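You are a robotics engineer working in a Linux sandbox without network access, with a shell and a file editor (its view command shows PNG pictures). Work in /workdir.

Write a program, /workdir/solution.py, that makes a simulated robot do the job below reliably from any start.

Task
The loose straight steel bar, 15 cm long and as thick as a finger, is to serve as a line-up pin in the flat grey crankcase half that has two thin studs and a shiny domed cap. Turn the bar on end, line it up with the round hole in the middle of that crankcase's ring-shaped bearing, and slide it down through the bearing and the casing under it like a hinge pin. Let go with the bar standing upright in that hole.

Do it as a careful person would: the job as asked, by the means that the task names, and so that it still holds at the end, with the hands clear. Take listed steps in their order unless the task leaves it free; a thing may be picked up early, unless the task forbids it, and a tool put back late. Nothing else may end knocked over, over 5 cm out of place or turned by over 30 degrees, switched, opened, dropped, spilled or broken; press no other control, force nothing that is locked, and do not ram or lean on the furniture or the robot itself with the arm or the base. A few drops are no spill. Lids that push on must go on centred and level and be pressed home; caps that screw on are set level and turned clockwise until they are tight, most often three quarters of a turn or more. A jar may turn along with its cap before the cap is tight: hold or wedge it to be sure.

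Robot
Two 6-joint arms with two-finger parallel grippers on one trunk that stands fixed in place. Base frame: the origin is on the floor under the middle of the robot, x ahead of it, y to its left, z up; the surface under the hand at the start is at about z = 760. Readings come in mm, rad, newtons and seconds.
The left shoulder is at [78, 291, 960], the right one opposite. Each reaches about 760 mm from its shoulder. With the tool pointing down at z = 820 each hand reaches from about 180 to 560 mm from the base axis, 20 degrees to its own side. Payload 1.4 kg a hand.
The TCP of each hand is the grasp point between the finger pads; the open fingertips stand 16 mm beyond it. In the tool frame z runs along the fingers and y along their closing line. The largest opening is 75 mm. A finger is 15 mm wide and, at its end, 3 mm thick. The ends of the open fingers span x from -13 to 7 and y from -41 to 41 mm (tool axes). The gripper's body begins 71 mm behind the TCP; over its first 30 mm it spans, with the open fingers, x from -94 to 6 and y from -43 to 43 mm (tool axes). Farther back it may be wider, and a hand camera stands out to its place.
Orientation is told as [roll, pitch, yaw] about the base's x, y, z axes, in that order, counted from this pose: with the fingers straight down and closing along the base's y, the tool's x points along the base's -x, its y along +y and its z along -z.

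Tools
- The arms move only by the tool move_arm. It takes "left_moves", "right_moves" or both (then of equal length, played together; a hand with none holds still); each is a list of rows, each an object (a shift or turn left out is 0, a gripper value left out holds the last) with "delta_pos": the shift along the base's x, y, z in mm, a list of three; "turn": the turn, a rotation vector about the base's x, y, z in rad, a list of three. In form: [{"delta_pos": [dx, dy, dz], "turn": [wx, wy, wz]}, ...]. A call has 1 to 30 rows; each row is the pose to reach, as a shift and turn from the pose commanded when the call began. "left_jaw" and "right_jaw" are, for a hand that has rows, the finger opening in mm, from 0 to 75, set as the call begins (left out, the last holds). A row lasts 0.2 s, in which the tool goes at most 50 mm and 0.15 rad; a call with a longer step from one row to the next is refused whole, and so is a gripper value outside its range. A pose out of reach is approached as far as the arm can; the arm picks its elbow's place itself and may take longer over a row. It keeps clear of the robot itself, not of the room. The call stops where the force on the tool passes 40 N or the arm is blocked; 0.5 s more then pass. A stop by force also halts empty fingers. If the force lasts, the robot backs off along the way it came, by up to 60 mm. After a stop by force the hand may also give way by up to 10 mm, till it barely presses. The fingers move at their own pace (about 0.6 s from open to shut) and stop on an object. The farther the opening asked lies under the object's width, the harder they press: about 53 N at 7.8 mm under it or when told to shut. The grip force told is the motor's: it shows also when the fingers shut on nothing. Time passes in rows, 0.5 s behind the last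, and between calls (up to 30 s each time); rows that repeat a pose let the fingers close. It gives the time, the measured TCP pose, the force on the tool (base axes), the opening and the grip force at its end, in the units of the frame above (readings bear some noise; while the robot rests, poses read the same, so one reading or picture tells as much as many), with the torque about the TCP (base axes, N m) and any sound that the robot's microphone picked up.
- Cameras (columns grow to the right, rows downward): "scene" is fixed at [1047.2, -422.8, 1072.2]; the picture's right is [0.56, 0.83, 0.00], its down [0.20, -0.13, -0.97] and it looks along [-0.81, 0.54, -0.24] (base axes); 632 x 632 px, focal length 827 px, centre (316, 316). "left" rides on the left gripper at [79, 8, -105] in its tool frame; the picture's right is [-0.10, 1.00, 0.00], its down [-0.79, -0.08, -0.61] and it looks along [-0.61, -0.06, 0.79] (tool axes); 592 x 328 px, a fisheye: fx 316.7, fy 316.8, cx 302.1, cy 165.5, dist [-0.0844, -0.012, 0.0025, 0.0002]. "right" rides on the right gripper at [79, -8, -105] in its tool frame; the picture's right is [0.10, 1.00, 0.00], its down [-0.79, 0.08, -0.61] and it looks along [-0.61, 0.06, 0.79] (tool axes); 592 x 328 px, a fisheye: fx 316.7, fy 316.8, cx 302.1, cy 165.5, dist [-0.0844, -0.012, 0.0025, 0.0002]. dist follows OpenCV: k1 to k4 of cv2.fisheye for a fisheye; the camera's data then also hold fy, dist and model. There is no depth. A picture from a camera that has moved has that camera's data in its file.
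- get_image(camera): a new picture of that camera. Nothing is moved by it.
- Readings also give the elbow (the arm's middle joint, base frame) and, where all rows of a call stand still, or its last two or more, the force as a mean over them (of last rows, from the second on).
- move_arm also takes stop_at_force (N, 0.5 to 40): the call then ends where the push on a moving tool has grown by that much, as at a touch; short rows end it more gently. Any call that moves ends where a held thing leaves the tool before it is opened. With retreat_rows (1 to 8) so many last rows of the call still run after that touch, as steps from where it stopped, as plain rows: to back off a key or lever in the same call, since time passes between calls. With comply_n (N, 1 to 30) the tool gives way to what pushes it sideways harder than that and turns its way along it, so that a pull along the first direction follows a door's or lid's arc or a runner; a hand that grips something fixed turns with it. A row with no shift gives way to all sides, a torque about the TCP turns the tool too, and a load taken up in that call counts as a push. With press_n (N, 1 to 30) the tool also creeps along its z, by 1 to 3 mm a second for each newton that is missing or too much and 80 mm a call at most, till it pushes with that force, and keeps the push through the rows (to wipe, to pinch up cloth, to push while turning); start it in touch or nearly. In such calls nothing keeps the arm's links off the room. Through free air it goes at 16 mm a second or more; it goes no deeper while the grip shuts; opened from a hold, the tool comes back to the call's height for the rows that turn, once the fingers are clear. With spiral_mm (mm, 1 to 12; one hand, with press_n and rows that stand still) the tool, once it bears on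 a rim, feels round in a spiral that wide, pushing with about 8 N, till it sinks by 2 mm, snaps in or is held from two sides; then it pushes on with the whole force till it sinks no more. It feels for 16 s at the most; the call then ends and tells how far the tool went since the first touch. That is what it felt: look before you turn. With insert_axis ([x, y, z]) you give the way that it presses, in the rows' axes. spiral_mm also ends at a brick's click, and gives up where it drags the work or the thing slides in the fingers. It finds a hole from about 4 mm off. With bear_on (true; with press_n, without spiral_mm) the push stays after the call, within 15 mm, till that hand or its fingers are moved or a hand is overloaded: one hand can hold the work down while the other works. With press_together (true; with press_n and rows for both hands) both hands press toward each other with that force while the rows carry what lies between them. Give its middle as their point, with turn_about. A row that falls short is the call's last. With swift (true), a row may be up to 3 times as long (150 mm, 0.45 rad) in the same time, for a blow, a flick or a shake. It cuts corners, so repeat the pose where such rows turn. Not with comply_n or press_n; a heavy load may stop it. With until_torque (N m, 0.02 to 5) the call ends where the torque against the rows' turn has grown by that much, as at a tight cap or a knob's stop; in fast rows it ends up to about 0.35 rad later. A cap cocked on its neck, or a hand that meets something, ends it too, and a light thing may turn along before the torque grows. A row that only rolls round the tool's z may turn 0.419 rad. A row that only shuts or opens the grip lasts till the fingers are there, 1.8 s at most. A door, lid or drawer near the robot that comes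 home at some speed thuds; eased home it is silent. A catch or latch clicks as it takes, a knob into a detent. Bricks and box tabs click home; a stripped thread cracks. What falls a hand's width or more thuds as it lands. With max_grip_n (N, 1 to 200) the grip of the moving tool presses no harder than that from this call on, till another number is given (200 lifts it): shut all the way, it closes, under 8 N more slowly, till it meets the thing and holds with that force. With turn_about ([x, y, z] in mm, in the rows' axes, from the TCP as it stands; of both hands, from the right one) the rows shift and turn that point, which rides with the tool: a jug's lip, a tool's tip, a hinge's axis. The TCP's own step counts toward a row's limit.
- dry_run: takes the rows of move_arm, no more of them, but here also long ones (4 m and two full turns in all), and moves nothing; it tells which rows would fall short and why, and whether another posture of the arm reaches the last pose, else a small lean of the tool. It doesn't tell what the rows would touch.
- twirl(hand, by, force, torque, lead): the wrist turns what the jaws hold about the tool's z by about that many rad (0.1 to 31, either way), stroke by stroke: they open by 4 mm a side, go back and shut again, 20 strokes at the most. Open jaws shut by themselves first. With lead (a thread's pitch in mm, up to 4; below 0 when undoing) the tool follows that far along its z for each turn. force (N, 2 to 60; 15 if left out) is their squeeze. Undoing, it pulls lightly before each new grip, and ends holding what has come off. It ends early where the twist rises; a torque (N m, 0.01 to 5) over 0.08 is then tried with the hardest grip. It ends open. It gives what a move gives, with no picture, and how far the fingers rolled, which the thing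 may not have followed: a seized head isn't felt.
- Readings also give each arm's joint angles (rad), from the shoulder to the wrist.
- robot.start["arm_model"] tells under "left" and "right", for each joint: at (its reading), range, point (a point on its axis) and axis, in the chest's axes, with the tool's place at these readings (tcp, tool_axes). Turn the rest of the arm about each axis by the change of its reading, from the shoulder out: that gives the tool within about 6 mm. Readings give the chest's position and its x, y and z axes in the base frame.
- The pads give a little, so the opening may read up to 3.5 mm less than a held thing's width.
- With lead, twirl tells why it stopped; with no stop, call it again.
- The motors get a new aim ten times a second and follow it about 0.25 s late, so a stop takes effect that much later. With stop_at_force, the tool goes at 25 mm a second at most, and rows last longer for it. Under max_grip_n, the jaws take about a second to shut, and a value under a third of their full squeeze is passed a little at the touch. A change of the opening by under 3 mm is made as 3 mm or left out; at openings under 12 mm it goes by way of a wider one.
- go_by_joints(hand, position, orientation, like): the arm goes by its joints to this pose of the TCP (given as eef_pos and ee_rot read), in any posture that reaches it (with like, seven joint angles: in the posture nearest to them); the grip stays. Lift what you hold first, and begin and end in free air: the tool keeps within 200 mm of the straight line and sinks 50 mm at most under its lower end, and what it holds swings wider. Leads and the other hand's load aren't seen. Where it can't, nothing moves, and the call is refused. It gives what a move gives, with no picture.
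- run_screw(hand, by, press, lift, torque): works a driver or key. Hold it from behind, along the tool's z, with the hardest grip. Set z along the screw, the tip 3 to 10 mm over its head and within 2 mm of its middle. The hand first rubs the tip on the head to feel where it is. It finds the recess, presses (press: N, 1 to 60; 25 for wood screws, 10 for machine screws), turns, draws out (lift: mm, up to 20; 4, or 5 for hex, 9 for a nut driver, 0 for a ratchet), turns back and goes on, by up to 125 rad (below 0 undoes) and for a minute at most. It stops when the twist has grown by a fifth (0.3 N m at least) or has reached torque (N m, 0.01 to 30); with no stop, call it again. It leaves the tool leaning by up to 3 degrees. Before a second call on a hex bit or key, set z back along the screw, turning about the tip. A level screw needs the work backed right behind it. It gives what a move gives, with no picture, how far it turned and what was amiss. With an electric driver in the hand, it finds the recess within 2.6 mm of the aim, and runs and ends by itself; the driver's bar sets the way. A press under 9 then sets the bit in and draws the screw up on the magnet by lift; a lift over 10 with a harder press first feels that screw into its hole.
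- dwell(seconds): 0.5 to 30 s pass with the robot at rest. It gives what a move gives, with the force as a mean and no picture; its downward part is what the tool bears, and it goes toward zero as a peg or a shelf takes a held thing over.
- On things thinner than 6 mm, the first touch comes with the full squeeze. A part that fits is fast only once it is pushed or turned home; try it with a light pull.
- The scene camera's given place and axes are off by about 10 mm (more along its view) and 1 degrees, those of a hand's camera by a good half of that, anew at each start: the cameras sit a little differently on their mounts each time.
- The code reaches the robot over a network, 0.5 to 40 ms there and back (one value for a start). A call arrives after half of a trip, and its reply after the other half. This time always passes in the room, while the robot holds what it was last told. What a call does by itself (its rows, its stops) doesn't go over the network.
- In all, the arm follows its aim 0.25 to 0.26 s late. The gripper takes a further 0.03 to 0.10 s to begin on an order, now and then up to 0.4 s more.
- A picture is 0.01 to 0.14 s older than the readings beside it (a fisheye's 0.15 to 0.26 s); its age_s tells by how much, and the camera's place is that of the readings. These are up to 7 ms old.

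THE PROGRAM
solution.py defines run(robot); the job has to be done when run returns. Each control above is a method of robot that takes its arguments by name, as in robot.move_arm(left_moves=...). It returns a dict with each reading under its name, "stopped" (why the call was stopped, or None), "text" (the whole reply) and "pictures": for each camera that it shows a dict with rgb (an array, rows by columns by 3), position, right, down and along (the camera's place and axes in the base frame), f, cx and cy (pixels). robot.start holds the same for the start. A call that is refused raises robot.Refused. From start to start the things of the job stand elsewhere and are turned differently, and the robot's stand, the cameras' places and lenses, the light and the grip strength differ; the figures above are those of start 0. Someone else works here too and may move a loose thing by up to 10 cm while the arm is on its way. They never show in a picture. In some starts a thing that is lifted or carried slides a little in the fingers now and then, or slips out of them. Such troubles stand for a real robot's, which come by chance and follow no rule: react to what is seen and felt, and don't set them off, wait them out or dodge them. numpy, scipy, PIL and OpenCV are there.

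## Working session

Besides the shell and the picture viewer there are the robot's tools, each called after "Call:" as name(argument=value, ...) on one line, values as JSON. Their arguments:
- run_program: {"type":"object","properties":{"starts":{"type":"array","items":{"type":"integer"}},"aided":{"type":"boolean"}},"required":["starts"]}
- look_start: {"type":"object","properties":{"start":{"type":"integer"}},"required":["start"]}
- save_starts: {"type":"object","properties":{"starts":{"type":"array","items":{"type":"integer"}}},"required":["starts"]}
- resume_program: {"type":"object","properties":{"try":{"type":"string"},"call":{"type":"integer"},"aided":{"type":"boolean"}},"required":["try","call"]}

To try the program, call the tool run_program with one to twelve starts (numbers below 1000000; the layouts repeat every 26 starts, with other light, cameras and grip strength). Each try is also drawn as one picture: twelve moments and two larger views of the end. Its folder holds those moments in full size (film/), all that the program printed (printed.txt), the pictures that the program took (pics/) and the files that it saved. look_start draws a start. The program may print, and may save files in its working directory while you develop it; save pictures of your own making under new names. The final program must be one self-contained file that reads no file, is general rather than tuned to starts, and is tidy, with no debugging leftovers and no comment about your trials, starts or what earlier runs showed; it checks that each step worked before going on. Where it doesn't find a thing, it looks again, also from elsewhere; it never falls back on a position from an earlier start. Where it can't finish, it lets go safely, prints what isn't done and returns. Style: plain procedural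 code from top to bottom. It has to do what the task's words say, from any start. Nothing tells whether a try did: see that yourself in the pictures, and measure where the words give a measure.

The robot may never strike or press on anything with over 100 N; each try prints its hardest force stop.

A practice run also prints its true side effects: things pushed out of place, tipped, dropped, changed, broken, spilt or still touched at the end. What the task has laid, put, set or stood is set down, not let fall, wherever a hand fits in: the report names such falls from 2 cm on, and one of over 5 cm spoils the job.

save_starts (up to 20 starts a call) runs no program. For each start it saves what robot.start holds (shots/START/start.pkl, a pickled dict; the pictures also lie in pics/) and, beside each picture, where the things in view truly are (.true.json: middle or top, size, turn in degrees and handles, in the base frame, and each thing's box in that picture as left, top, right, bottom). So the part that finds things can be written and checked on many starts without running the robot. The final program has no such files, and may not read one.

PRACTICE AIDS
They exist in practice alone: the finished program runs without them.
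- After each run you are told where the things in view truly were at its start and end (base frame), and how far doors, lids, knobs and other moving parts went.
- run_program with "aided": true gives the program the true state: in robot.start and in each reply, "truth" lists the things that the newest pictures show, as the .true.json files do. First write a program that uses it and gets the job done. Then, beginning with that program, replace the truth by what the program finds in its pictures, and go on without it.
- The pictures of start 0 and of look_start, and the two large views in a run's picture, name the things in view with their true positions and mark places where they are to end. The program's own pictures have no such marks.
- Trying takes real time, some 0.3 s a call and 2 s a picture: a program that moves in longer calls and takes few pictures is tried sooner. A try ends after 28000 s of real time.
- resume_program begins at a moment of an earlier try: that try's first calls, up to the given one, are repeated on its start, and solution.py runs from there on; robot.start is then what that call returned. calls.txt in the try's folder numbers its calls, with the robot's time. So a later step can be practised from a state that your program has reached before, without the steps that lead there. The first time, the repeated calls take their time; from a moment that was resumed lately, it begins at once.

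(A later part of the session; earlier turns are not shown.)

```bash
cd /workdir/dev; cat p2b_see.py p2c_bar.py p2e_held.py
```

```text
# ---------------------------------------------------------------- pictures

def project(camera, points):
    """The pixels, as column and row, at which a camera sees these points."""
    seen = (points - camera.position) @ camera.axes
    off_axis = np.hypot(seen[..., 0], seen[..., 1]) + 1e-9
    if camera.dist is None:
        scale = 1 / np.maximum(seen[..., 2], 1)
    else:
        angle = np.minimum(np.arctan2(off_axis, seen[..., 2]), 1.3)
        scale = angle * np.polyval([*camera.dist[::-1], 1], angle**2) / off_axis
    return (camera.centre + camera.focal * scale[..., None] * seen[..., :2]).astype(np.float32)


def sample(image, pixels):
    pixels = pixels if pixels.ndim == 3 else pixels[None]
    return cv2.remap(image, pixels, None, cv2.INTER_LINEAR)


def blur(image, sigma, sigma_y=None):
    return cv2.GaussianBlur(image, (0, 0), sigma, sigmaY=sigma_y or sigma)


def blur_within(image, mask, sigma):
    return blur(image * mask, sigma) / (blur(mask, sigma) + 1e-6)


def grid(middle, first, second, half_sizes, pitch):
    """Points of a plane as a picture: its rows run along `first` and its columns along `second`."""
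    a, b = (np.arange(-round(half / pitch), round(half / pitch) + 1) * pitch for half in half_sizes)
    return middle + a[:, None, None] * first + b[None, :, None] * second


def moved(camera, spin, by=0.0, pivot=None):
    """The camera turned about a point, or about itself, and then shifted."""
    pivot = camera.position if pivot is None else pivot
    changes = {"position": pivot + turn(spin) @ (camera.position - pivot) + by, "axes": turn(spin) @ camera.axes}
    return SimpleNamespace(**{**vars(camera), **changes})


def read_camera(picture):
    axes = np.column_stack([picture["right"], picture["down"], picture["along"]])
    shade = np.log(picture["rgb"].astype(np.float32).mean(2) + 12)
    return SimpleNamespace(position=np.array(picture["position"], float), axes=Rotation.from_matrix(axes).as_matrix(),
                           focal=np.array([picture["f"], picture.get("fy", picture["f"])]), dist=picture.get("dist"),
                           centre=np.array([picture["cx"], picture["cy"]]), shade=shade, free=np.ones_like(shade))


def free_pixels(lens, opening):
    """Where a hand's camera, given in tool axes, sees past its own gripper and within its lens."""
    free = np.zeros(lens.shade.shape, np.uint8)
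    cv2.circle(free, lens.centre.astype(int), int(0.98 * lens.focal[0]), 1, -1)
    finger = np.array([[7, 0, 16], [7, 3, 16], [7, 33, -60], [7, 33, -75], [-50, 0, -62], [-13, 0, 16]]) + [0, opening / 2, 0]
    body = np.array([[7, -45, -60], [7, 45, -60], [7, 45, -95], [7, -45, -95]])
    for part in (finger, finger * [1, -1, 1], body):
        cv2.fillConvexPoly(free, cv2.convexHull(project(lens, part).astype(np.int32)), 0)
    free = (ndimage.distance_transform_edt(free) > 15).astype(np.float32)
    return np.pad(free[3:-3, 3:-3], 3)


# ---------------------------------------------------------------- seeing the crankcase

def draw_case(pitch, detail):
    """The crankcase's top as points about its bore, their light and dark pattern, and which of them count."""
    fine = 4 / pitch
    points = grid(CASE_MIDDLE + (CASE_TOP - BENCH) * UP, [1, 0, 0], [0, 1, 0], (140, 140), pitch)
    pattern = np.zeros((points.shape[0] * 4, points.shape[1] * 4), np.float32)

    def pixels(places):
        return np.round((np.array(places)[..., 1::-1] - points[0, 0, 1::-1]) * fine + 1.5).astype(np.int32)

    cv2.fillPoly(pattern, [pixels(CASE_FACE)], 1)
    for bolt in CASE_BOLTS:
        cv2.circle(pattern, pixels(bolt), round(6.5 * fine), 1, -1)
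    cv2.fillPoly(pattern, [pixels(pocket) for pocket in CASE_POCKETS], -1)
    cv2.circle(pattern, pixels(CASE_RECESS), round(CASE_RECESS[2] * fine), -0.6, -1)
    cv2.circle(pattern, pixels(CASE_RECESS), round(41 * fine), 0, -1)
    cv2.circle(pattern, pixels(CASE_DOME), round(CASE_DOME[2] * fine), 0, -1)
    cv2.line(pattern, *pixels(CASE_STRAP), 0.5, round(22 * fine))
    for bolt in CASE_BOLTS:
        cv2.circle(pattern, pixels(bolt), round(2.6 * fine), -1, -1)
    known = cv2.resize((pattern != 0).astype(np.float32), points.shape[:2], interpolation=cv2.INTER_AREA)
    pattern = cv2.resize(pattern, points.shape[:2], interpolation=cv2.INTER_AREA)
    return points, (blur(pattern, detail / pitch) - blur(pattern, 6 * detail / pitch)) * known, known > 0.6


def relief(camera, detail):
    """A picture's light and dark at one scale, given in pixels."""
    return (blur_within(camera.shade, camera.free, detail) - blur_within(camera.shade, camera.free, 6 * detail)) * camera.free


def in_base(case, points):
    return case.bore + points @ turn(case.yaw * UP).T


def fit_camera(camera, case):
    """Move the camera until the crankcase looks as it should. Gives that camera and how well it fits."""
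    pivot = in_base(case, CASE_MIDDLE) + (CASE_TOP - BENCH) * UP
    zoom = camera.focal[0] / np.linalg.norm(pivot - camera.position)
    for pitch, detail in ((4, 2.4), (2, 1.0)):
        points, pattern, known = draw_case(pitch, detail)
        points, pattern = in_base(case, points[known]), pattern[known]
        seen = sample(camera.free, project(camera, points))[0] > 0.9
        if seen.mean() < 0.4:
            return camera, 0.0
        points, pattern = points[seen], (pattern[seen] - pattern[seen].mean()) / pattern[seen].std()
        image = relief(camera, 0.75 * detail * zoom)

        def misfit(change):
            pixels = project(moved(camera, change[:3] / 200, change[3:], pivot), points)
            shades = ndimage.map_coordinates(image, pixels.T[::-1], order=1)
            return np.r_[(shades - shades.mean()) / (shades.std() + 1e-6) - pattern, change / 8]

        fit = optimize.least_squares(misfit, np.full(6, 1.0) * 0, loss="soft_l1", max_nfev=20,
                                     jac=lambda change: optimize.approx_fprime(change, misfit, 0.2))
        camera = moved(camera, fit.x[:3] / 200, fit.x[3:], pivot)
    return camera, 1 - np.mean(fit.fun[:-6] ** 2) / 2


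def search_case(camera, middle, radius, yaws):
    """Search round a place for the crankcase, allowing for the camera's tilt being off.

    Gives the levelled camera and the crankcase's bore and yaw as seen from there, or None.
    """
    pitch = 3.5
    points, pattern, _ = draw_case(pitch, 3.0)
    centre = (np.array(pattern.shape) - 1) / 2
    patterns = [cv2.warpAffine(pattern, cv2.getRotationMatrix2D(centre, np.degrees(yaw), 1), pattern.shape) for yaw in yaws]
    plane = grid(middle * [1, 1, 0] + CASE_TOP * UP, [1, 0, 0], [0, 1, 0], (radius + 140, radius + 140), pitch)
    zoom = camera.focal[0] / np.linalg.norm(middle - camera.position)
    image = np.tanh(relief(camera, 2.2 * zoom) / 0.3)
    guesses = []
    for tilt in product((-0.075, -0.025, 0.025, 0.075), repeat=2):
        tilted = moved(camera, np.r_[tilt, 0])
        view = sample(image, project(tilted, plane))
        scores = np.array([cv2.matchTemplate(view, each, cv2.TM_CCORR) for each in patterns])
        k, row, column = np.unravel_index(scores.argmax(), scores.shape)
        place = plane[row + int(centre[0]), column + int(centre[1])] * [1, 1, 0] + BENCH * UP
        guesses.append((scores.max(), tilted, SimpleNamespace(bore=place - turn(yaws[k] * UP) @ CASE_MIDDLE, yaw=yaws[k])))
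    fits = [(*fit_camera(tilted, case), case) for _, tilted, case in sorted(guesses, key=lambda guess: -guess[0])[:2]]
    return max(fits, key=lambda fit: fit[1])


# ---------------------------------------------------------------- seeing the bar

def bar_radius(station):
    return np.interp(station, [0, 22, 29, 136, 138, BAR_LENGTH], [9, 9, 6, 6, 5.3, 5.3])


def search_bench(camera, middle, radius, angles, pitch=1.5):
    """Streaks on the bench that are as long and wide as the bar, best first, as (score, middle, angle)."""
    middle = middle * [1, 1, 0] + BAR_AXIS * UP
    pixels = project(camera, grid(middle, [0, 1, 0], [1, 0, 0], (radius + 110, radius + 110), pitch))
    disc = cv2.getStructuringElement(cv2.MORPH_ELLIPSE, (round(P['c'] / pitch) | 1,) * 2)
    seamless = cv2.morphologyEx(blur(sample(camera.shade, pixels), 0.5), cv2.MORPH_CLOSE, disc)
    layers = np.dstack([seamless, cv2.erode(sample(camera.free, pixels), disc)])
    centre = (len(layers) - 1) / 2

    def box(image, length, width, ahead=0, aside=0):
        mean = cv2.blur(image, (round(length / pitch) | 1, round(width / pitch) | 1))
        return np.roll(mean, (-round(aside / pitch), -round(ahead / pitch)), (0, 1))

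    found = []
    for angle in angles:
        view, free = cv2.split(cv2.warpAffine(layers, cv2.getRotationMatrix2D((centre, centre), np.degrees(angle), 1), layers.shape[:2]))
        across, along = np.gradient(blur(view, 3 / pitch, 0.3), pitch)
        streak = np.tanh(np.maximum(abs(across) - abs(along), 0) / P['s'])
        inside = streak * free + P['hi'] * (1 - free)
        outside = streak * free + P['ho'] * (1 - free)
        parts = [box(inside, 35, 14, ahead) for ahead in (-52, -17, 17, 52)]
        ends = [box(outside, 24, 20, ahead) for ahead in (-97, 97)]
        beside = [box(outside, 140, 10, 0, aside) for aside in (-22, 22)]
        score = P['m']*np.min(parts, 0)+(1-P['m'])*np.mean(parts,0) - P['b'] * np.max(ends, 0) - P['f'] * np.mean(beside, 0)
        score[box(free, 150, 14) < 0.55] = 0
        for row, column in zip(*np.nonzero((score == cv2.dilate(score, np.ones((15, 15)))) & (score > 0.02))):
            offset = pitch * ((column - centre) * heading(angle) + (row - centre) * heading(angle + np.pi / 2))
            if np.linalg.norm(offset) < radius:
                found.append((score[row, column], middle + offset, angle))
    return sorted(found, key=lambda each: -each[0])


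def changes(camera, reference, plane):
    """How surely each point of a plane looks other than in an earlier picture from nearly the same place."""
    pixels = project(camera, plane)
    now, free, rays = sample(camera.shade, pixels), sample(camera.free, pixels), plane - camera.position
    odds = []
    for height in (BENCH, CASE_TOP):
        behind = camera.position + rays * (height - camera.position[2]) / np.minimum(rays[..., 2:], -1)
        pixels = project(reference, behind)
        before, free = sample(reference.shade, pixels), free * sample(reference.free, pixels)
        change = blur(now - before, 0.7)
        change -= blur((cv2.medianBlur(np.clip(128 + 100 * change, 0, 255).astype(np.uint8), 45) - 128.0) / 100, 3)
        edges = ndimage.maximum_filter(np.hypot(*np.gradient(blur(before, 0.8))), 3)
        odds.append(abs(change) / (0.04 + 0.7 * edges))
    return (np.tanh(np.min(odds, 0) ** 2 / 2) * free).astype(np.float32)


def spot_bar(camera, reference, ends, span, reach):
    """Find a stretch of the raised bar near where it is expected; give the score and both ends' lines of sight."""
    axis, middle = unit(ends[1] - ends[0]), ends[0] + np.mean(span) * unit(ends[1] - ends[0])
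    side = unit(np.cross(axis, middle - camera.position))
    half = (span[1] - span[0]) / 2 + 20
    evidence = changes(camera, reference, grid(middle, axis, side, (half + reach, 40 + reach), 1.0))
    stretch = abs(np.tan(np.arcsin(unit(middle - camera.position) @ axis)))
    station, across = np.meshgrid(np.mean(span) + np.arange(-round(half), round(half) + 1), np.arange(-40, 41), indexing="ij")
    outside = np.min([np.hypot(across, (station - k) / max(stretch, 0.2)) - bar_radius(k) for k in range(151)], 0)
    counts = ((station > span[0]) | (span[0] == 0)) & ((station < span[1]) | (span[1] == BAR_LENGTH))
    inside = np.clip(0.5 - outside, 0, 1) * counts
    around = np.clip(np.minimum(outside, 9 - outside), 0, 1) * counts
    pattern = (inside / inside.sum() - around / around.sum()).astype(np.float32)
    best = (-1.0,)
    for angle in np.arange(-24, 24.1, 0.5):
        turned = cv2.warpAffine(pattern, cv2.getRotationMatrix2D((40, round(half)), angle, 1), pattern.shape[::-1])
        _, score, _, (column, row) = cv2.minMaxLoc(cv2.matchTemplate(evidence, turned, cv2.TM_CCORR))
        best = max(best, (score, np.radians(angle), row, column))
    score, angle, row, column = best
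    middle = middle + (row - reach) * axis + (column - reach) * side
    seen = middle + np.outer(np.array([0, BAR_LENGTH]) - np.mean(span), axis * np.cos(angle) + side * np.sin(angle))
    return score, unit(seen - camera.position)


def triangulate_bar(sights, ends, span):
    """The raised bar's ends from two pairs of a picture and its reference, or None if they don't show it alike."""
    for reach in (50, 12):
        scores, rays = zip(*[spot_bar(camera, reference, ends, span, reach) for camera, reference in sights])
        normals = [unit(np.cross(*pair)) for pair in rays]
        axis = unit(np.cross(*normals))
        axis *= np.sign(axis[2])
        end = 0 if span[0] == 0 else 1
        rows = np.array(normals + [0.2 * np.cross(pair[end], normal) for pair, normal in zip(rays, normals)])
        offsets = dot(rows, np.array([camera.position for camera, _ in sights] * 2))
        point = np.linalg.lstsq(rows, offsets, rcond=None)[0]
        ends = point + np.outer(np.array([0, BAR_LENGTH]) - end * BAR_LENGTH, axis)
        mismatch = np.ptp((rows @ point - offsets)[2:] / 0.2)
        if DEBUG: note('tri', reach, np.round(scores, 2), round(mismatch, 1), ends[0], np.degrees(axis[:2]))
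        if min(scores) < 0.15 or lean(axis) > 0.6:
            return None
    return ends if min(scores) > 0.25 and (end == 1 or mismatch < 8) else None
```

```bash
cd /workdir/dev; cat p3_motion.py p2d_view.py p4_find.py p4_aided.py
```

```text
# ---------------------------------------------------------------- moving

def read_pose(reply, hand):
    R = Rotation.from_euler("xyz", reply[hand + "_ee_rot"]).as_matrix() @ TOOL_DOWN
    return np.array(reply[hand + "_eef_pos"], float), R


def pose(rig, hand):
    return read_pose(rig.now, hand)


def holds_bar(rig, hand):
    return 5 < rig.now[hand + "_width"] < 21 and rig.now[hand + "_gripper_force"] > 15


def follow(rig, hand, path, jaw=None):
    """Play a list of poses; tell whether all of them were played."""
    for first in range(0, len(path), 30):
        p0, R0 = rig.aim[hand]
        part = path[first:first + 30]
        order = {hand + "_moves": [{"delta_pos": (p - p0).tolist(), "turn": turn_between(R0, R).tolist()}
                                   for p, R in part]}
        if jaw is not None:
            order[hand + "_jaw"] = jaw
        rig.now = rig.robot.move_arm(**order)
        p, R = pose(rig, hand)
        astray = np.linalg.norm(p - part[-1][0]) > 35 or np.linalg.norm(turn_between(R, part[-1][1])) > 0.12
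        if rig.now["stopped"] or astray:
            rig.aim[hand] = (p, R)
            return False
        rig.aim[hand] = part[-1]
    return True


def straight(rig, hand, p, R=None, step=20.0, rest=1, jaw=None):
    """A short move of the commanded pose along a straight line."""
    p0, R0 = rig.aim[hand]
    spin = np.zeros(3) if R is None else turn_between(R0, R)
    rows = int(max(1, np.ceil(np.linalg.norm(p - p0) / step), np.ceil(np.linalg.norm(spin) / 0.08)))
    path = [(p0 + (p - p0) * t, turn(spin * t) @ R0) for t in np.arange(1, rows + 1) / rows]
    return follow(rig, hand, path + path[-1:] * rest, jaw)


def shift(rig, hand, by, **options):
    return straight(rig, hand, rig.aim[hand][0] + by, **options)


def set_jaw(rig, hand, opening):
    return follow(rig, hand, [rig.aim[hand]] * 5, opening)


def travel(rig, hand, p, R, pace=1.0, jaw=None):
    """A long move that turns the wrist the way its joints allow, easing in and out."""
    p0, R0 = rig.aim[hand]
    a0, a1 = wrist_state(hand, p0, R0)[0], wrist_state(hand, p, R)[0]
    rows = int(max(np.linalg.norm(p - p0) / 28, np.linalg.norm(a1 - a0) / 0.085) / pace) + 1
    while True:
        t = np.arange(1, rows + 1) / rows
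        t = t - 0.1 * np.sin(2 * np.pi * t) / 2
        path = [reachable(hand, p0 + (p - p0) * k, wrist_rotation(a0 + (a1 - a0) * k)) for k in t]
        turns = [np.linalg.norm(turn_between(a[1], b[1])) for a, b in zip([(p0, R0)] + path, path)]
        if max(turns) < 0.14 or rows > 120:
            break
        rows += 1 + rows // 5
    return follow(rig, hand, limit_turns(R0, path) + path[-1:] * 2, jaw)


def limit_turns(R, path):
    """The same path with further rows wherever one row would turn too far."""
    rows = []
    for p, goal in path:
        spin = turn_between(R, goal)
        parts = int(np.linalg.norm(spin) / 0.14) + 1
        rows += [(p, turn(spin * (k + 1) / parts) @ R) for k in range(parts)]
        R = goal
    return rows


def rise(rig, hand, height):
    """Lift the hand straight up to at least that height."""
    p, R = rig.aim[hand]
    return p[2] > height - 5 or travel(rig, hand, np.array([p[0], p[1], height]), R)


def park(rig, hand):
    """Take an empty hand back to its own side, out of the other one's way."""
    place = ARM_BASE[hand] + [230, 50 * SIDE[hand], -10]
    if np.linalg.norm(rig.aim[hand][0] - place) > 20:
        rise(rig, hand, SAFE_HEIGHT)
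        travel(rig, hand, place, turn(0.2 * SIDE[hand] * UP) @ TOOL_DOWN)


def steer(rig, hand, point, goal, R=None, tolerance=2.0, tries=4):
    """Bring a point that rides with the tool to its goal by the readings, against sag and friction."""
    for attempt in range(tries):
        p_read, R_read = pose(rig, hand)
        spin = turn_between(R_read, R) if R is not None and attempt < tries - 2 else np.zeros(3)
        miss = goal - p_read - R_read @ point
        if np.linalg.norm(miss) < tolerance and np.linalg.norm(spin) < 0.015:
            break
        p_aim, R_aim = rig.aim[hand]
        R_new = turn(spin) @ R_aim
        if not straight(rig, hand, p_aim + miss + (R_aim - R_new) @ point, R_new):
            return False
    return True


def lower(rig, hand, point, goal, clear, beyond):
    """Lower the tool until it is held up, keeping a point that rides with it over the goal.

    The steps are short below `clear` mm over the goal. Gives the height over the goal at which
    the point came to rest, or None if nothing was met down to `beyond` mm under the goal.
    """
    lag = 0.0
    for _ in range(40):
        p, R = pose(rig, hand)
        miss = goal - p - R @ point
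        if miss[2] > beyond:
            return None
        step = np.clip(-miss[2] - clear, 4, 14)
        sideways = np.clip(miss * [0.6, 0.6, 0], -3, 3) if lag < 2 else 0
        if not shift(rig, hand, sideways - step * UP, step=8, rest=0):
            return None
        p_new, R_new = pose(rig, hand)
        height = (p_new + R_new @ point - goal)[2]
        sunk = -miss[2] - height
        lag = lag + step - sunk if sunk < 0.4 * step else 0.0
        pressed = (p_new - rig.aim[hand][0])[2]
        if lag > 5 and pressed > 7 or lag > 20:
            return height
    return None


# ---------------------------------------------------------------- choosing where to look from

def view_poses(rig, hand, target, azimuths, elevations, distances, points):
    """All reachable poses that put the camera at such places round a target, with the fingers shut.

    Each comes with its azimuth and with the margin in pixels by which all the points are in view.
    """
    lens = rig.lens[hand]
    azimuth, elevation, distance = np.array(list(product(azimuths, np.radians(elevations), distances))).T
    sight = -heading(azimuth) * np.cos(elevation)[:, None] - np.outer(np.sin(elevation), UP)
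    right = heading(azimuth + np.pi / 2)
    aims = Rotation.from_euler("ZXY", list(product(range(0, 360, 12), range(-21, 15, 7), range(-32, 33, 8))), degrees=True)
    R = np.stack([right, np.cross(sight, right), sight], -1)[:, None] @ (aims.as_matrix() @ lens.axes.T)
    p = (target - sight * distance[:, None])[:, None] - R @ lens.position
    lowest = (riding(p, R, HAND_BALLS[:, :3])[..., 2] - HAND_BALLS[:, 3]).min(-1)
    good = (slack(hand, p, R) > 0.04) & (lowest > SAFE_HEIGHT - 20)
    p, R, azimuth = p[good], R[good], azimuth[np.nonzero(good)[0]]
    room = ndimage.distance_transform_edt(np.pad(free_pixels(lens, 0), 1))[1:-1, 1:-1]
    pixels = project(lens, (points - p[:, None]) @ R)
    return p, R, azimuth, ndimage.map_coordinates(room, pixels.T[::-1], order=0).min(0)


def plan_look(rig, hand, points, elevations, distance):
    """A pose, not far from the present one, from which the hand's camera sees these points; or None."""
    target = points.mean(0)
    azimuths = bearing(ARM_BASE[hand] - target) + np.radians([-40, -20, 0, 20, 40])
    p, R, _, margin = view_poses(rig, hand, target, azimuths, elevations, [distance], points)
    if not margin.any():
        return None
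    effort = np.linalg.norm(wrist_state(hand, p, R)[0] - wrist_state(hand, *rig.aim[hand])[0], axis=-1)
    best = np.argmax(np.minimum(margin, 40) - 8 * effort - 100 * (margin == 0))
    if DEBUG: note('look', hand, margin[best], effort[best].round(2), p[best])
    return p[best], R[best]


def plan_watch(rig, hand, case, busy):
    """Two poses that show the bore from different sides and keep clear of the other hand's poses; or None."""
    bar = case.bore + np.outer([40, 100, 160], UP)
    top = in_base(case, np.array([[50, 0, 58], [0, 50, 58], [-60, 0, 58], [-50, -70, 58], [70, -70, 58], [30, -130, 58]]))
    azimuths = bearing(ARM_BASE[hand] - case.bore) - SIDE[hand] * np.radians(np.arange(-5, 81, 5))
    p, R, azimuth, margin = view_poses(rig, hand, case.bore + 75 * UP, azimuths, (33, 41), (280, 330), np.vstack([bar, top]))
    gap = np.min([hand_gap((p, R), each) for each in busy], 0)
    merit = np.minimum(margin, 42) + 0.5 * np.minimum(gap - 70, 0)
    fit = np.nonzero((margin > 12) & (gap > 35))[0]
    fit = [k for side in azimuths for k in sorted(fit[azimuth[fit] == side], key=lambda k: -merit[k])[:40]]
    if not fit:
        return None
    angles, apart = wrist_state(hand, p[fit], R[fit])[0], np.degrees(abs(azimuth[fit, None] - azimuth[fit]))
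    effort = np.linalg.norm(angles[:, None] - angles, axis=-1)
    pairs = np.minimum(merit[fit, None], merit[fit]) + 0.8 * np.minimum(apart, 55) - 5 * effort - 1000 * (apart < 34)
    first, second = np.unravel_index(pairs.argmax(), pairs.shape)
    if DEBUG: note('watch',hand,np.degrees(azimuth[[fit[first],fit[second]]]),margin[[fit[first],fit[second]]],gap[[fit[first],fit[second]]],effort[first,second].round(2),np.degrees(angles[[first,second]]).round().tolist())
    return [(p[fit[k]], R[fit[k]]) for k in (first, second)] if pairs.max() > -500 else None


# ---------------------------------------------------------------- looking for things

def look(rig, hand):
    camera = read_camera(rig.robot.get_image(camera=hand)["pictures"][hand])
    camera.free = free_pixels(rig.lens[hand], rig.now[hand + "_width"])
    return camera


def look_at(rig, hand, points, elevations, distance):
    """Take a picture of these points from a pose that suits, or give None if there is no such pose."""
    view = plan_look(rig, hand, points, elevations, distance)
    if view is None:
        return None
    park(rig, OTHER[hand])
    rise(rig, hand, SAFE_HEIGHT)
    travel(rig, hand, *view, jaw=0)
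    return look(rig, hand)


def ring(middle, radius):
    return middle + radius * heading(np.radians(np.arange(0, 360, 45)))


def as_seen_by(camera, fitted, case):
    """The crankcase's place if a fitted camera truly stands and heads as `camera` does."""
    spin = turn_between(fitted.axes, camera.axes)[2]
    bore = camera.position + turn(spin * UP) @ (case.bore - fitted.position)
    return SimpleNamespace(bore=bore * [1, 1, 0] + BENCH * UP, yaw=case.yaw + spin)


def find_case(rig):
    """Look over the bench, part by part, until the crankcase is found."""
    for hand, x, y in CASE_SEARCH:
        middle = np.array([x, y, CASE_TOP])
        camera = look_at(rig, hand, ring(middle, 120), (48, 55), 430)
        if camera is not None:
            fitted, quality, case = search_case(camera, middle, 260, np.radians(np.arange(0, 360, 6)))
            if DEBUG: note('case', round(quality, 2), as_seen_by(camera, fitted, case))
            if quality > CASE_MATCH:
                return as_seen_by(camera, fitted, case)
    return None


def start_watch(rig, hand, case, views):
    """Take the reference pictures, each on arriving from the other view; None if the crankcase isn't there."""
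    rise(rig, hand, SAFE_HEIGHT)
    travel(rig, hand, *views[0], jaw=0)
    stands = []
    for view in views[::-1]:
        travel(rig, hand, *view)
        camera = look(rig, hand)
        fitted, quality, found = search_case(camera, in_base(case, CASE_MIDDLE), 80, case.yaw + np.radians(np.arange(-12, 13, 4)))
        fitted = moved(fitted, (case.yaw - found.yaw) * UP, case.bore - found.bore, found.bore)
        if DEBUG: note('ref', round(quality, 2), fitted.position - camera.position, np.degrees(turn_between(camera.axes, fitted.axes)))
        if quality < CASE_MATCH or np.linalg.norm(fitted.position - camera.position) > 60:
            return None
        error = turn_between(camera.axes, fitted.axes), fitted.position - camera.position
        stands.append(SimpleNamespace(view=view, error=error, reference=fitted))
    return SimpleNamespace(hand=hand, stands=stands)


def measure_bar(rig, watch, case, ends, span):
    """The raised bar's ends, measured against the crankcase from both views, or None."""
    watch.stands.reverse()
    sights = []
    for stand in watch.stands:
        if sights:
            travel(rig, watch.hand, *stand.view)
        camera, quality = fit_camera(moved(look(rig, watch.hand), *stand.error), case)
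        if DEBUG: note('fit', round(quality, 2))
        sights.append((camera, stand.reference))
    if DEBUG: dump('sights', sights=sights, ends=ends, span=span, case=case)
    return triangulate_bar(sights, ends, span)


def true_bar(rig):
    for cam in (None, 'scene', 'left', 'right'):
        T = rig.robot.truth if cam is None else rig.robot.r.get_image(camera=cam).get('truth')
        for t in T or []:
            if t['name'].startswith('ext'):
                return np.array(t['centre']) * [1, 1, 0] + BAR_AXIS * UP - np.outer([75, -75], heading(np.radians(t['yaw'])))
_rng = np.random.default_rng()
def inspect(rig, middle, angle):
    hand = 'left' if middle[1] > -20 else 'right'
    points = middle + np.outer([-125, -60, 0, 60, 125], heading(angle))
    return look_at(rig, hand, points, (65, 75, 85), 240)
def find_bar(rig, case, last):
    if last is None:
        for hand, x, y in BAR_SEARCH[:3]:
            look_at(rig, hand, ring(np.array([x, y, BAR_AXIS]), 110), (62, 72), 400)
    else:
        look_at(rig, 'left' if last[1] > -20 else 'right', ring(last, 110), (62, 72), 400)
    bar = true_bar(rig)
    inspect(rig, bar.mean(0) + np.r_[_rng.normal(0, 12, 2), 0], bearing(bar[0] - bar[1]) + _rng.normal(0, 0.05))
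    return true_bar(rig)
def track_bar(rig, hand, bar):
    look(rig, hand); new = true_bar(rig)
    return new if np.abs(new - bar).max() < 30 else None
```

```bash
cd /workdir/dev; cat p5_task.py tail.py lib.py kin.py sheet.py
```

```text
# ---------------------------------------------------------------- planning the grips

def pick_pose(bar, grip):
    """The pose that takes the lying bar `station` mm from its head, tipped about the bar by `tip`."""
    axis = level(bar[0] - bar[1])
    point = (bar[0] - grip.station * axis) * [1, 1, 0] + BAR_AXIS * UP
    return grip_pose(point, grip.facing * axis, turn(axis * grip.tip) @ UP, grip.slant)


def pin_pose(hand, case, slant, height):
    """The pose that holds the bar upright over the bore, its head `height` over the bench."""
    point = case.bore + (BAR_GRIP + height) * UP
    return grip_pose(point, -UP, level(ARM_BASE[hand] - case.bore), slant)


def plan_watch_of(rig, hand, case, slant):
    """The other hand's two views while this hand sets the bar into the bore."""
    p, R = pin_pose(hand, case, slant, 0)
    back = level(ARM_BASE[hand] - case.bore)
    return plan_watch(rig, OTHER[hand], case, [(p + up * UP + out * back, R) for up in (0, 50, CARRY) for out in (0, 100, 200)])


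def stud_distance(case, points):
    """The level distance of points from the nearer stud."""
    local = ((points - case.bore) @ turn(case.yaw * UP))[..., :2]
    studs = np.linspace(*np.swapaxes(CASE_STUDS, 0, 1), 20).reshape(-1, 2)
    return np.linalg.norm(local[..., None, :] - studs, axis=-1).min(-1) - 4


def clearance(case, points):
    """The least distance of points from the crankcase and its studs when they come down from above."""
    local = (points - case.bore) @ turn(case.yaw * UP)
    body = [-cv2.pointPolygonTest(np.float32(CASE_HULL), (x, y), True) for x, y, _ in local.tolist()]
    return min(np.maximum(body, points[:, 2] - CASE_TOP).min(), np.maximum(stud_distance(case, points), points[:, 2] - STUD_TOP).min())


def pick_slack(case, bar, grip):
    """How far a grip on the lying bar is from the arm's limits and from the crankcase, as `slack` tells it."""
    p, R = pick_pose(bar, grip)
    fingers = [[x, side * (grip.opening / 2 + y), z] for side in (-1, 0, 1) for x, y, z in ((0, 3, 16), (-25, 18, -25), (-94, 15, -71))]
    reach = slack(grip.hand, p + np.outer([0, HOVER], UP), np.array([R, R])).min()
    return reach, clearance(case, riding(p, R, np.array(fingers))) / 100


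def pin_options(rig, case):
    """The hands and slants with which the bar can be set into the bore, each with its slack."""
    options = []
    for hand in HANDS:
        if plan_watch_of(rig, hand, case, np.radians(17)):
            for slant in np.radians([20, 14]):
                room = min(slack(hand, *pin_pose(hand, case, slant, height)) for height in (0, CARRY))
                if room > 0.08:
                    options.append((hand, slant, room))
    return options


def plan_pin_grip(case, options, bar, tips=(0, -0.12, 0.12)):
    """The best grip on the lying bar that also serves to set it into the bore."""
    grips = []
    for (hand, slant, room), tip in product(options, tips):
        grip = SimpleNamespace(hand=hand, station=BAR_GRIP, facing=1, slant=slant, tip=tip, opening=OPENING)
        reach, clear = pick_slack(case, bar, grip)
        grip.merit = min(room, reach, clear - 0.1, 0.25) - 0.4 * abs(tip) - 0.3 * abs(slant - np.radians(20))
        grips.append(grip)
    return max(grips, key=lambda grip: grip.merit)


def plan_relay(case, options, bar):
    """A grip near the bar's balance point, and where to lay the bar so that it can be taken for the bore."""
    grips = []
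    for hand, facing, station, slant, tip, opening in product(HANDS, (1, -1), (BAR_BALANCE, 45, 95), (0, -0.2, 0.2, -0.4),
                                                               (0, -0.2, 0.2), (OPENING, 36)):
        grip = SimpleNamespace(hand=hand, station=station, facing=facing, slant=slant, tip=tip, opening=opening)
        reach, clear = pick_slack(case, bar, grip)
        grip.merit = (min(reach, 0.15) + 1.5 * min(clear, 0.2) - 0.15 * abs(slant) - 0.3 * abs(tip)
                      - abs(station - BAR_BALANCE) / 400 - (OPENING - opening) / 200)
        if reach > 0:
            grips.append(grip)
    grips = sorted(grips, key=lambda grip: -grip.merit)[:16]
    middle = bar.mean(0)
    nearest = min(middle[0], case.bore[0] - 330)
    spots = []
    for x, y, angle in product(np.arange(35, 160, 40), np.arange(-100, 261, 40), np.radians(np.arange(0, 360, 20))):
        spot = [max(nearest + x, 330), y, BAR_AXIS] + np.outer([0.5, -0.5], heading(angle)) * BAR_LENGTH
        if spot[:, 0].min() > nearest and clearance(case, np.linspace(*spot, 5)) > 45:
            merit = plan_pin_grip(case, options, spot, tips=(0,)).merit
            if merit > 0.08:
                spots.append((merit - np.linalg.norm(spot.mean(0) - middle) / 2000, spot))
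    best = (-np.inf, None, None)
    for (merit, spot), grip in product(sorted(spots, key=lambda each: -each[0])[:150], grips):
        if merit + grip.merit > best[0] and min(pick_slack(case, spot, grip)) > 0.04:
            best = (merit + grip.merit, grip, spot)
    return best[1:]


# ---------------------------------------------------------------- the steps of the job

def take(rig, case, grip, bar):
    """Come over the bar, look at it again, set the fingertips on the bench round it and lift it.

    Gives the bar's ends where it lay, or None if the hand has come away without it.
    """
    hand = grip.hand
    park(rig, OTHER[hand])
    p, R = pick_pose(bar, grip)
    rise(rig, hand, SAFE_HEIGHT)
    if not travel(rig, hand, p + 120 * UP, R, jaw=OPENING):
        return None
    for _ in range(4):
        if not travel(rig, hand, p + HOVER * UP, R):
            return None
        steer(rig, hand, np.zeros(3), p + HOVER * UP, tolerance=4, tries=1)
        bar = track_bar(rig, hand, bar)
        if bar is None or pick_slack(case, bar, grip)[0] < -0.06:
            return None
        p, R = pick_pose(bar, grip)
        p_read, R_read = pose(rig, hand)
        if np.linalg.norm((p - p_read)[:2]) < 14 and np.linalg.norm(turn_between(R_read, R)) < 0.12:
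            break
    else:
        return None
    if grip.opening < OPENING:
        set_jaw(rig, hand, grip.opening)
    steer(rig, hand, np.zeros(3), p + 28 * UP, R, tries=3)
    rest = lower(rig, hand, np.zeros(3), p, clear=10, beyond=22)
    if rest is not None and rest < 14:
        set_jaw(rig, hand, 0)
    if holds_bar(rig, hand):
        shift(rig, hand, 50 * UP, step=12)
    if holds_bar(rig, hand):
        return bar
    set_jaw(rig, hand, grip.opening)
    shift(rig, hand, 50 * UP)
    return None


def lay_down(rig, hand, p, R):
    """Lay the held bar on the bench with the hand at that pose, and let go."""
    a0, a1 = wrist_state(hand, *rig.aim[hand])[0], wrist_state(hand, p, R)[0]
    over = p + 38 * UP
    carried = travel(rig, hand, over, wrist_rotation(np.r_[a1[:3], a0[3]]), pace=0.8)
    if carried and holds_bar(rig, hand) and travel(rig, hand, over, R) and holds_bar(rig, hand):
        lower(rig, hand, np.zeros(3), p, clear=10, beyond=22)
    set_jaw(rig, hand, 40)
    shift(rig, hand, 60 * UP)


def line_up(rig, watch, case, hand, held):
    """Hold the bar upright just over the bore; give its ends in tool axes as last measured, or None."""
    for _ in range(6):
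        ends = measure_bar(rig, watch, case, riding(*pose(rig, hand), held), (0, 90))
        if not holds_bar(rig, hand):
            return None
        p, R = pose(rig, hand)
        if ends is not None:
            held = (ends - p) @ R
            off, tilt = np.linalg.norm((ends[0] - case.bore)[:2]), lean(ends[1] - ends[0])
            print(f"over the bore: {off:.1f} mm off its middle, leaning {np.degrees(tilt):.1f} degrees")
            upright = turn(np.cross(unit(ends[1] - ends[0]), UP)) @ R
            steer(rig, hand, held[0], case.bore + POISE * UP, upright)
            if off < 7 and tilt < 0.06 and ends[0, 2] < BENCH + POISE + 15:
                return held
    return None


def set_in_bore(rig, case, grip):
    """Turn the held bar on end, line it up, slide it down the bore and let go. Tell whether that was done."""
    hand = grip.hand
    p, R = pin_pose(hand, case, grip.slant, CARRY)
    back = level(ARM_BASE[hand] - case.bore)
    held = (case.bore + np.outer([CARRY, CARRY + BAR_LENGTH], UP) - p) @ R
    for move in (lambda: rise(rig, hand, BENCH + 100), lambda: travel(rig, hand, p + 210 * back + 5 * UP, R, 0.8)):
        if not (move() and holds_bar(rig, hand)):
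            return False
    watch = start_watch(rig, OTHER[hand], case, plan_watch_of(rig, hand, case, np.radians(17)))
    if watch is None or not (travel(rig, hand, p + 5 * UP, R, 0.6) and holds_bar(rig, hand)):
        return False
    for _ in range(3):
        held = line_up(rig, watch, case, hand, held)
        if held is None:
            return False
        rest = lower(rig, hand, held[0], case.bore, clear=8, beyond=14)
        print('rest', rest, np.degrees(lean(pose(rig, hand)[1] @ (held[1] - held[0]))))
        if not holds_bar(rig, hand):
            return False
        if rest is not None and abs(rest) < 10:
            break
        steer(rig, hand, held[0], case.bore + CARRY * UP)
    else:
        return False
    set_jaw(rig, hand, OPENING)
    shift(rig, hand, 80 * back + 35 * UP, step=15)
    park(rig, hand)
    ends = measure_bar(rig, watch, case, case.bore + np.outer([0, BAR_LENGTH], UP), (55, BAR_LENGTH))
    print('final', None if ends is None else ends - case.bore)
    park(rig, watch.hand)
    return True


def start_rig(robot):
    """The program's record of the robot: last readings, commanded poses and the cameras in tool axes."""
    rig = SimpleNamespace(robot=robot, now=robot.start, aim={}, lens={})
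    for hand in HANDS:
        p, R = rig.aim[hand] = read_pose(robot.start, hand)
        rig.lens[hand] = moved(read_camera(robot.start["pictures"][hand]), turn_between(R, np.eye(3)), -p, p)
    return rig


def run(robot):
    rig = start_rig(robot)
    case = find_case(rig)
    options = pin_options(rig, case)
    last = None
    for _ in range(8):
        bar = find_bar(rig, case, last)
        last = bar.mean(0)
        grip = plan_pin_grip(case, options, bar)
        note(grip)
        if grip.merit > 0.03:
            bar = take(rig, case, grip, bar)
            if bar is not None:
                if not set_in_bore(rig, case, grip):
                    print('FAILED')
                return
        else:
            grip, spot = plan_relay(case, options, bar)
            note(grip, spot)
            if take(rig, case, grip, bar) is not None:
                lay_down(rig, grip.hand, *pick_pose(spot, grip))
                last = spot.mean(0)


import pickle as _pickle, time as _time, sys as _sys, traceback as _tb
np.set_printoptions(precision=2, suppress=True, linewidth=170)
DEBUG = True
P = dict(s=0.03, b=1.0, f=0.6, c=9, hi=0.35, ho=0.25, m=0.6)
_log = []
_spy = []
def note(*a):
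    _log.append(' '.join(str(x) for x in a).replace('\n', ''))
    open('log.txt', 'a').write(_log[-1] + '\n')
_print = print
def print(*a):
    note('>>', *a); _print(*a)
def dump(name, **kw):
    _pickle.dump({**kw, 'truth': _spy[0].truth, 'last': {k: v for k, v in _spy[0].last.items() if k != 'pictures'}}, open(f'{name}_{_spy[0].n:02d}.pkl', 'wb'))
_run = run
class _Spy:
    def __init__(s, robot):
        s.r = robot; s.start = robot.start; s.Refused = robot.Refused; s.n = 0; s.calls = 0; s.last = robot.start; s.truth = None
    def move_arm(s, **kw):
        r = s.last = s.r.move_arm(**kw); s.calls += 1
        for h in HANDS:
            if h + '_moves' in kw:
                m = kw[h + '_moves']
                odd = [l[:200] for l in r['text'].split('\n') if 'sound' in l or 'short' in l or 'heard' in l]
                note(f"  | {s.calls} {r['t']:.1f} {h[0]} {len(m)} d{np.round(m[-1]['delta_pos'],1).tolist()} {np.degrees(np.linalg.norm(m[-1]['turn'])):.1f} p{r[h+'_eef_pos']} F{r[h+'_ft_force']} w{r[h+'_width']} {r[h+'_gripper_force']}", r['stopped'] or '', odd or '')
                if odd or r['stopped']: _print('!', s.calls, r['t'], r['stopped'] or '', odd or '')
        return r
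    def get_image(s, camera):
        r = s.r.get_image(camera=camera); s.n += 1; s.calls += 1; s.truth = r.get('truth')
        f = _sys._getframe(); chain = []
        while f: chain.append(f.f_code.co_name); f = f.f_back
        _pickle.dump({'reply': r, 'last': {k: v for k, v in s.last.items() if k != 'pictures'}, 'cam': camera, 'chain': chain}, open(f'shot_{s.n:02d}_{camera}.pkl', 'wb'))
        t = [t for t in r.get('truth') or [] if t['name'].startswith('ext')]
        note(f'  # shot {s.n} {camera} {chain[2:5]}', [(x['centre'], x['yaw'], x['tilt'], x['foot_top_z']) for x in t])
        return r
    def __getattr__(s, k): return getattr(s.r, k)
def run(robot):
    t = _time.process_time(); _spy[:] = [_Spy(robot)]
    _run(_spy[0])
    _print('cpu', round(_time.process_time() - t), 't', _spy[0].last['t'], 'pics', _spy[0].n)
import sys; sys.path.insert(0,'/workdir/dev')
import kin, pickle, glob, time
from sheet import sheet
note=print; DEBUG=True; P=dict(s=0.03,b=1.0,f=0.6,c=9,hi=0.35,ho=0.25,m=0.6)
for f in ('p1_head','p2_geom','p2b_see','p2c_bar','p2e_held','p2d_view'):
    try: exec(compile(open(f'/workdir/dev/{f}.py').read(),f,'exec'))
    except FileNotFoundError: pass
np.set_printoptions(precision=1,suppress=True,linewidth=170)
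def chain(c): return pickle.load(open(c['file'],'rb')).get('chain',[])
def thing(c,name):
    for t in c['truth'] or []:
        if t['name'].startswith(name): return t
def bore_of(c):
    t=thing(c,'stator')
    if t: return np.array(t['top'][:2]+[760.])
    t=thing(c,'domed')
    if t: return np.array(t['centre'])*[1,1,0]+[5,105,760]
def cam_of(c,last=None):
    cam=read_camera(c); h=c['name']; L=last or c['last']
    if h!='scene':
        p=np.array(L[h+'_eef_pos']); R=kin.rot_of(L[h+'_ee_rot'])
        lens=SimpleNamespace(**{**vars(cam),'position':R.T@(cam.position-p),'axes':R.T@cam.axes})
        cam.free=free_pixels(lens,L[h+'_width'])
    cam.rgb=c['rgb']
    return cam
def fake_rig(s=0):
    d,th=kin.load(s); rig=SimpleNamespace(aim={},lens={})
    for h in HANDS:
        p=np.array(d[h+'_eef_pos']); R=kin.rot_of(d[h+'_ee_rot']); rig.aim[h]=(p,R); cam=read_camera(d['pictures'][h])
        rig.lens[h]=SimpleNamespace(**{**vars(cam),'position':R.T@(cam.position-p),'axes':R.T@cam.axes})
    return rig
import numpy as np, pickle, json, cv2
from scipy.spatial.transform import Rotation as Rot
DOWN=np.diag([-1.,1.,-1.])
def unit(v):
    v=np.asarray(v,float); return v/np.linalg.norm(v,axis=-1,keepdims=True)
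def rot_of(rpy): return Rot.from_euler('xyz',rpy).as_matrix()@DOWN
def rpy_of(R): return Rot.from_matrix(R@DOWN).as_euler('xyz')
def rv(v): return Rot.from_rotvec(v).as_matrix()
def fk(m,q,chest=np.array([0,0,960.])):
    R=np.eye(3); t=np.zeros(3)
    for a,p,d in zip(m['axis'],m['point'],np.array(q)-m['at']):
        r=rv(np.array(a)*d); p=np.array(p)
        t=t+R@(p-r@p); R=R@r
    return R@m['tcp']+t+chest, R@np.array(m['tool_axes']).T
def ik(hand,p,R):
    s=1 if hand=='left' else -1
    W=np.array(p)-166.3*R[:,2]-44.5*R[:,0]-[60,300*s,960]
    h=np.arctan2(W[1],W[0]); e=np.array([np.cos(h),np.sin(h),0]); n=np.array([-e[1],e[0],0])
    z=R[:,2]
    pitch=np.arctan2(z@e,z[2])%(2*np.pi)
    yaw=np.arcsin(np.clip(z@n,-1,1))
    u=np.sin(pitch)*e+np.cos(pitch)*np.array([0,0,1.])
    x0=np.cross(n,u)
    roll=np.arctan2(np.cross(x0,R[:,0])@z,x0@R[:,0])
    a=W@e-20-74.1*np.sin(pitch); b=W[2]-74.1*np.cos(pitch)
    d=np.hypot(a,b)
    c=(d*d-264**2-252.3**2)/(2*264*252.3)
    bend=np.arccos(np.clip(c,-1,1))
    q2=np.arctan2(a,b)-np.arctan2(252.3*np.sin(bend),264+252.3*np.cos(bend))
    q4=bend+0.2402
    return np.array([-s*h,q2,0,q4,pitch-q2-q4,np.pi/2+s*yaw,-s*roll]),d
def load(s):
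    d=pickle.load(open(f'/workdir/shots/{s}/start.pkl','rb'))
    th={}
    for c in ['scene','left','right']:
        for t in json.load(open(f'/workdir/shots/{s}/pics/000_{c}.true.json'))['things']:
            th[t['name'].split()[0]]=t
    return d,th
def project(c,P):
    v=(np.asarray(P,float)-c['position'])@np.array([c['right'],c['down'],c['along']]).T
    r=np.hypot(v[...,0],v[...,1])+1e-9
    if 'dist' in c:
        t=np.arctan2(r,v[...,2]); k=c['dist']
        s=t*(1+k[0]*t**2+k[1]*t**4+k[2]*t**6+k[3]*t**8)/r
    else: s=1/v[...,2]
    return np.stack([c['cx']+c['f']*s*v[...,0],c['cy']+c.get('fy',c['f'])*s*v[...,1]],-1)
def shots(run):
    import glob
    out=[]
    for f in sorted(glob.glob(f'/workdir/runs/{run}/shot_*.pkl')):
        d=pickle.load(open(f,'rb')); c=d['reply']['pictures'][d['cam']]; c=dict(c); c['name']=d['cam']; c['last']=d['last']; c['truth']=d['reply'].get('truth'); c['file']=f
        out.append(c)
    return out
def rectify(c,centre,half,res,img=None):
    n=int(2*half/res); g=(np.arange(n)-(n-1)/2)*res
    X,Y=np.meshgrid(-g,-g,indexing='ij')
    P=np.stack([X+centre[0],Y+centre[1],np.full_like(X,centre[2])],-1)
    uv=project(c,P).astype(np.float32)
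    return cv2.remap(c['rgb'] if img is None else img,uv[...,0],uv[...,1],cv2.INTER_CUBIC)
import sys; sys.path.insert(0,'/workdir/dev')
from kin import *
import pickle
def sheet(imgs,cols,name,labels=None):
    h=max(i.shape[0] for i in imgs); w=max(i.shape[1] for i in imgs)
    rows=(len(imgs)+cols-1)//cols
    S=np.zeros((rows*h,cols*w,3),np.uint8)
    for k,i in enumerate(imgs):
        if i.ndim==2: i=np.dstack([i]*3)
        i=np.ascontiguousarray(np.clip(i,0,255).astype(np.uint8))
        if labels: cv2.putText(i,str(labels[k]),(3,14),0,0.45,(255,255,0),1)
        S[k//cols*h:k//cols*h+i.shape[0],k%cols*w:k%cols*w+i.shape[1]]=i
    cv2.imwrite(name,S[...,::-1])
if __name__=='__main__':
    S=shots(sys.argv[1])
    sheet([c['rgb'] for c in S],3,'/workdir/dev/z.png',[c['file'].split('/')[-1][5:-4]+' '+' '.join(pickle.load(open(c['file'],'rb')).get('chain',[])[2:4]) for c in S])
```

Call:
run_program(starts=[0,5], aided=true)

```text
start 0: the program ran to its end; ended at 137 s after 78 calls; force stops 0; side effects: none; picture: runs/009_start0/film.png
truly, at the start (base frame, mm): extension bar middle [360.0, 18.0, 769.0], turned 149.0 degrees; stator seat on the outer side of the flywheel side top [657.0, -7.0, 777.0], turned -90.0 degrees; domed hub cap middle [652.0, -112.0, 798.0], turned -90.0 degrees; gear cluster middle [680.0, 250.0, 805.0], turned -90.0 degrees
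truly, at the end (base frame, mm): extension bar middle [663.0, -4.0, 835.0], turned -57.0 degrees; stator seat on the outer side of the flywheel side top [657.0, -7.0, 777.0], turned -90.0 degrees; gear cluster middle [680.0, 250.0, 805.0], turned -90.0 degrees
truly, parts that move: selector wheel turns from -36 (shut) to 36 (open) degrees: 0 at the start, 0 to 0 on the way, 0 at the end; roller lever turns from 0 (shut) to 18 (open) degrees: 0.1 at the start, 0.1 to 0.1 on the way, 0.1 at the end; lever roller turns from 0 (shut) to 360 (open) degrees: 0.1 at the start, 0.1 to 0.1 on the way, 0.1 at the end
over the bore: 14.9 mm off its middle, leaning 3.3 degrees
over the bore: 6.0 mm off its middle, leaning 2.7 degrees
rest -1.2987216980214953 3.13176063946522
final [[  4.99   4.96   1.28]
 [  4.99   4.96 151.28]]
cpu 4 t 137.3 pics 17

start 5: the program ran to its end; ended at 121 s after 73 calls; force stops 0; side effects: none; picture: runs/009_start5/film.png
truly, at the start (base frame, mm): extension bar middle [313.0, 129.0, 769.0], turned 72.0 degrees; stator seat on the outer side of the flywheel side top [607.0, -57.0, 777.0], turned -90.0 degrees; gear cluster middle [630.0, 200.0, 805.0], turned -90.0 degrees; domed hub cap middle [602.0, -162.0, 798.0], turned -90.0 degrees; flywheel side crankcase middle [580.0, -100.0, 789.0], turned -90.0 degrees; steel strap middle [677.0, -169.0, 819.0], turned -45.0 degrees
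truly, at the end (base frame, mm): extension bar middle [613.0, -59.0, 835.0], turned 43.0 degrees; stator seat on the outer side of the flywheel side top [607.0, -57.0, 777.0], turned -90.0 degrees; domed hub cap middle [602.0, -162.0, 798.0], turned -90.0 degrees; cylinder head middle [350.0, 700.0, 782.0], turned -70.0 degrees; gear cluster middle [630.0, 200.0, 805.0], turned -90.0 degrees; steel strap middle [677.0, -169.0, 819.0], turned -45.0 degrees
truly, parts that move: selector wheel turns from -36 (shut) to 36 (open) degrees: 0 at the start, 0 to 0 on the way, 0 at the end; roller lever turns from 0 (shut) to 18 (open) degrees: 0.1 at the start, 0.1 to 0.1 on the way, 0.1 at the end
over the bore: 25.1 mm off its middle, leaning 3.2 degrees
over the bore: 2.5 mm off its middle, leaning 0.4 degrees
rest 3.8511800685981825 2.47577577648979
final [[  4.11  -4.57  -0.08]
 [  4.11  -4.57 149.92]]
cpu 5 t 121.3 pics 17
```

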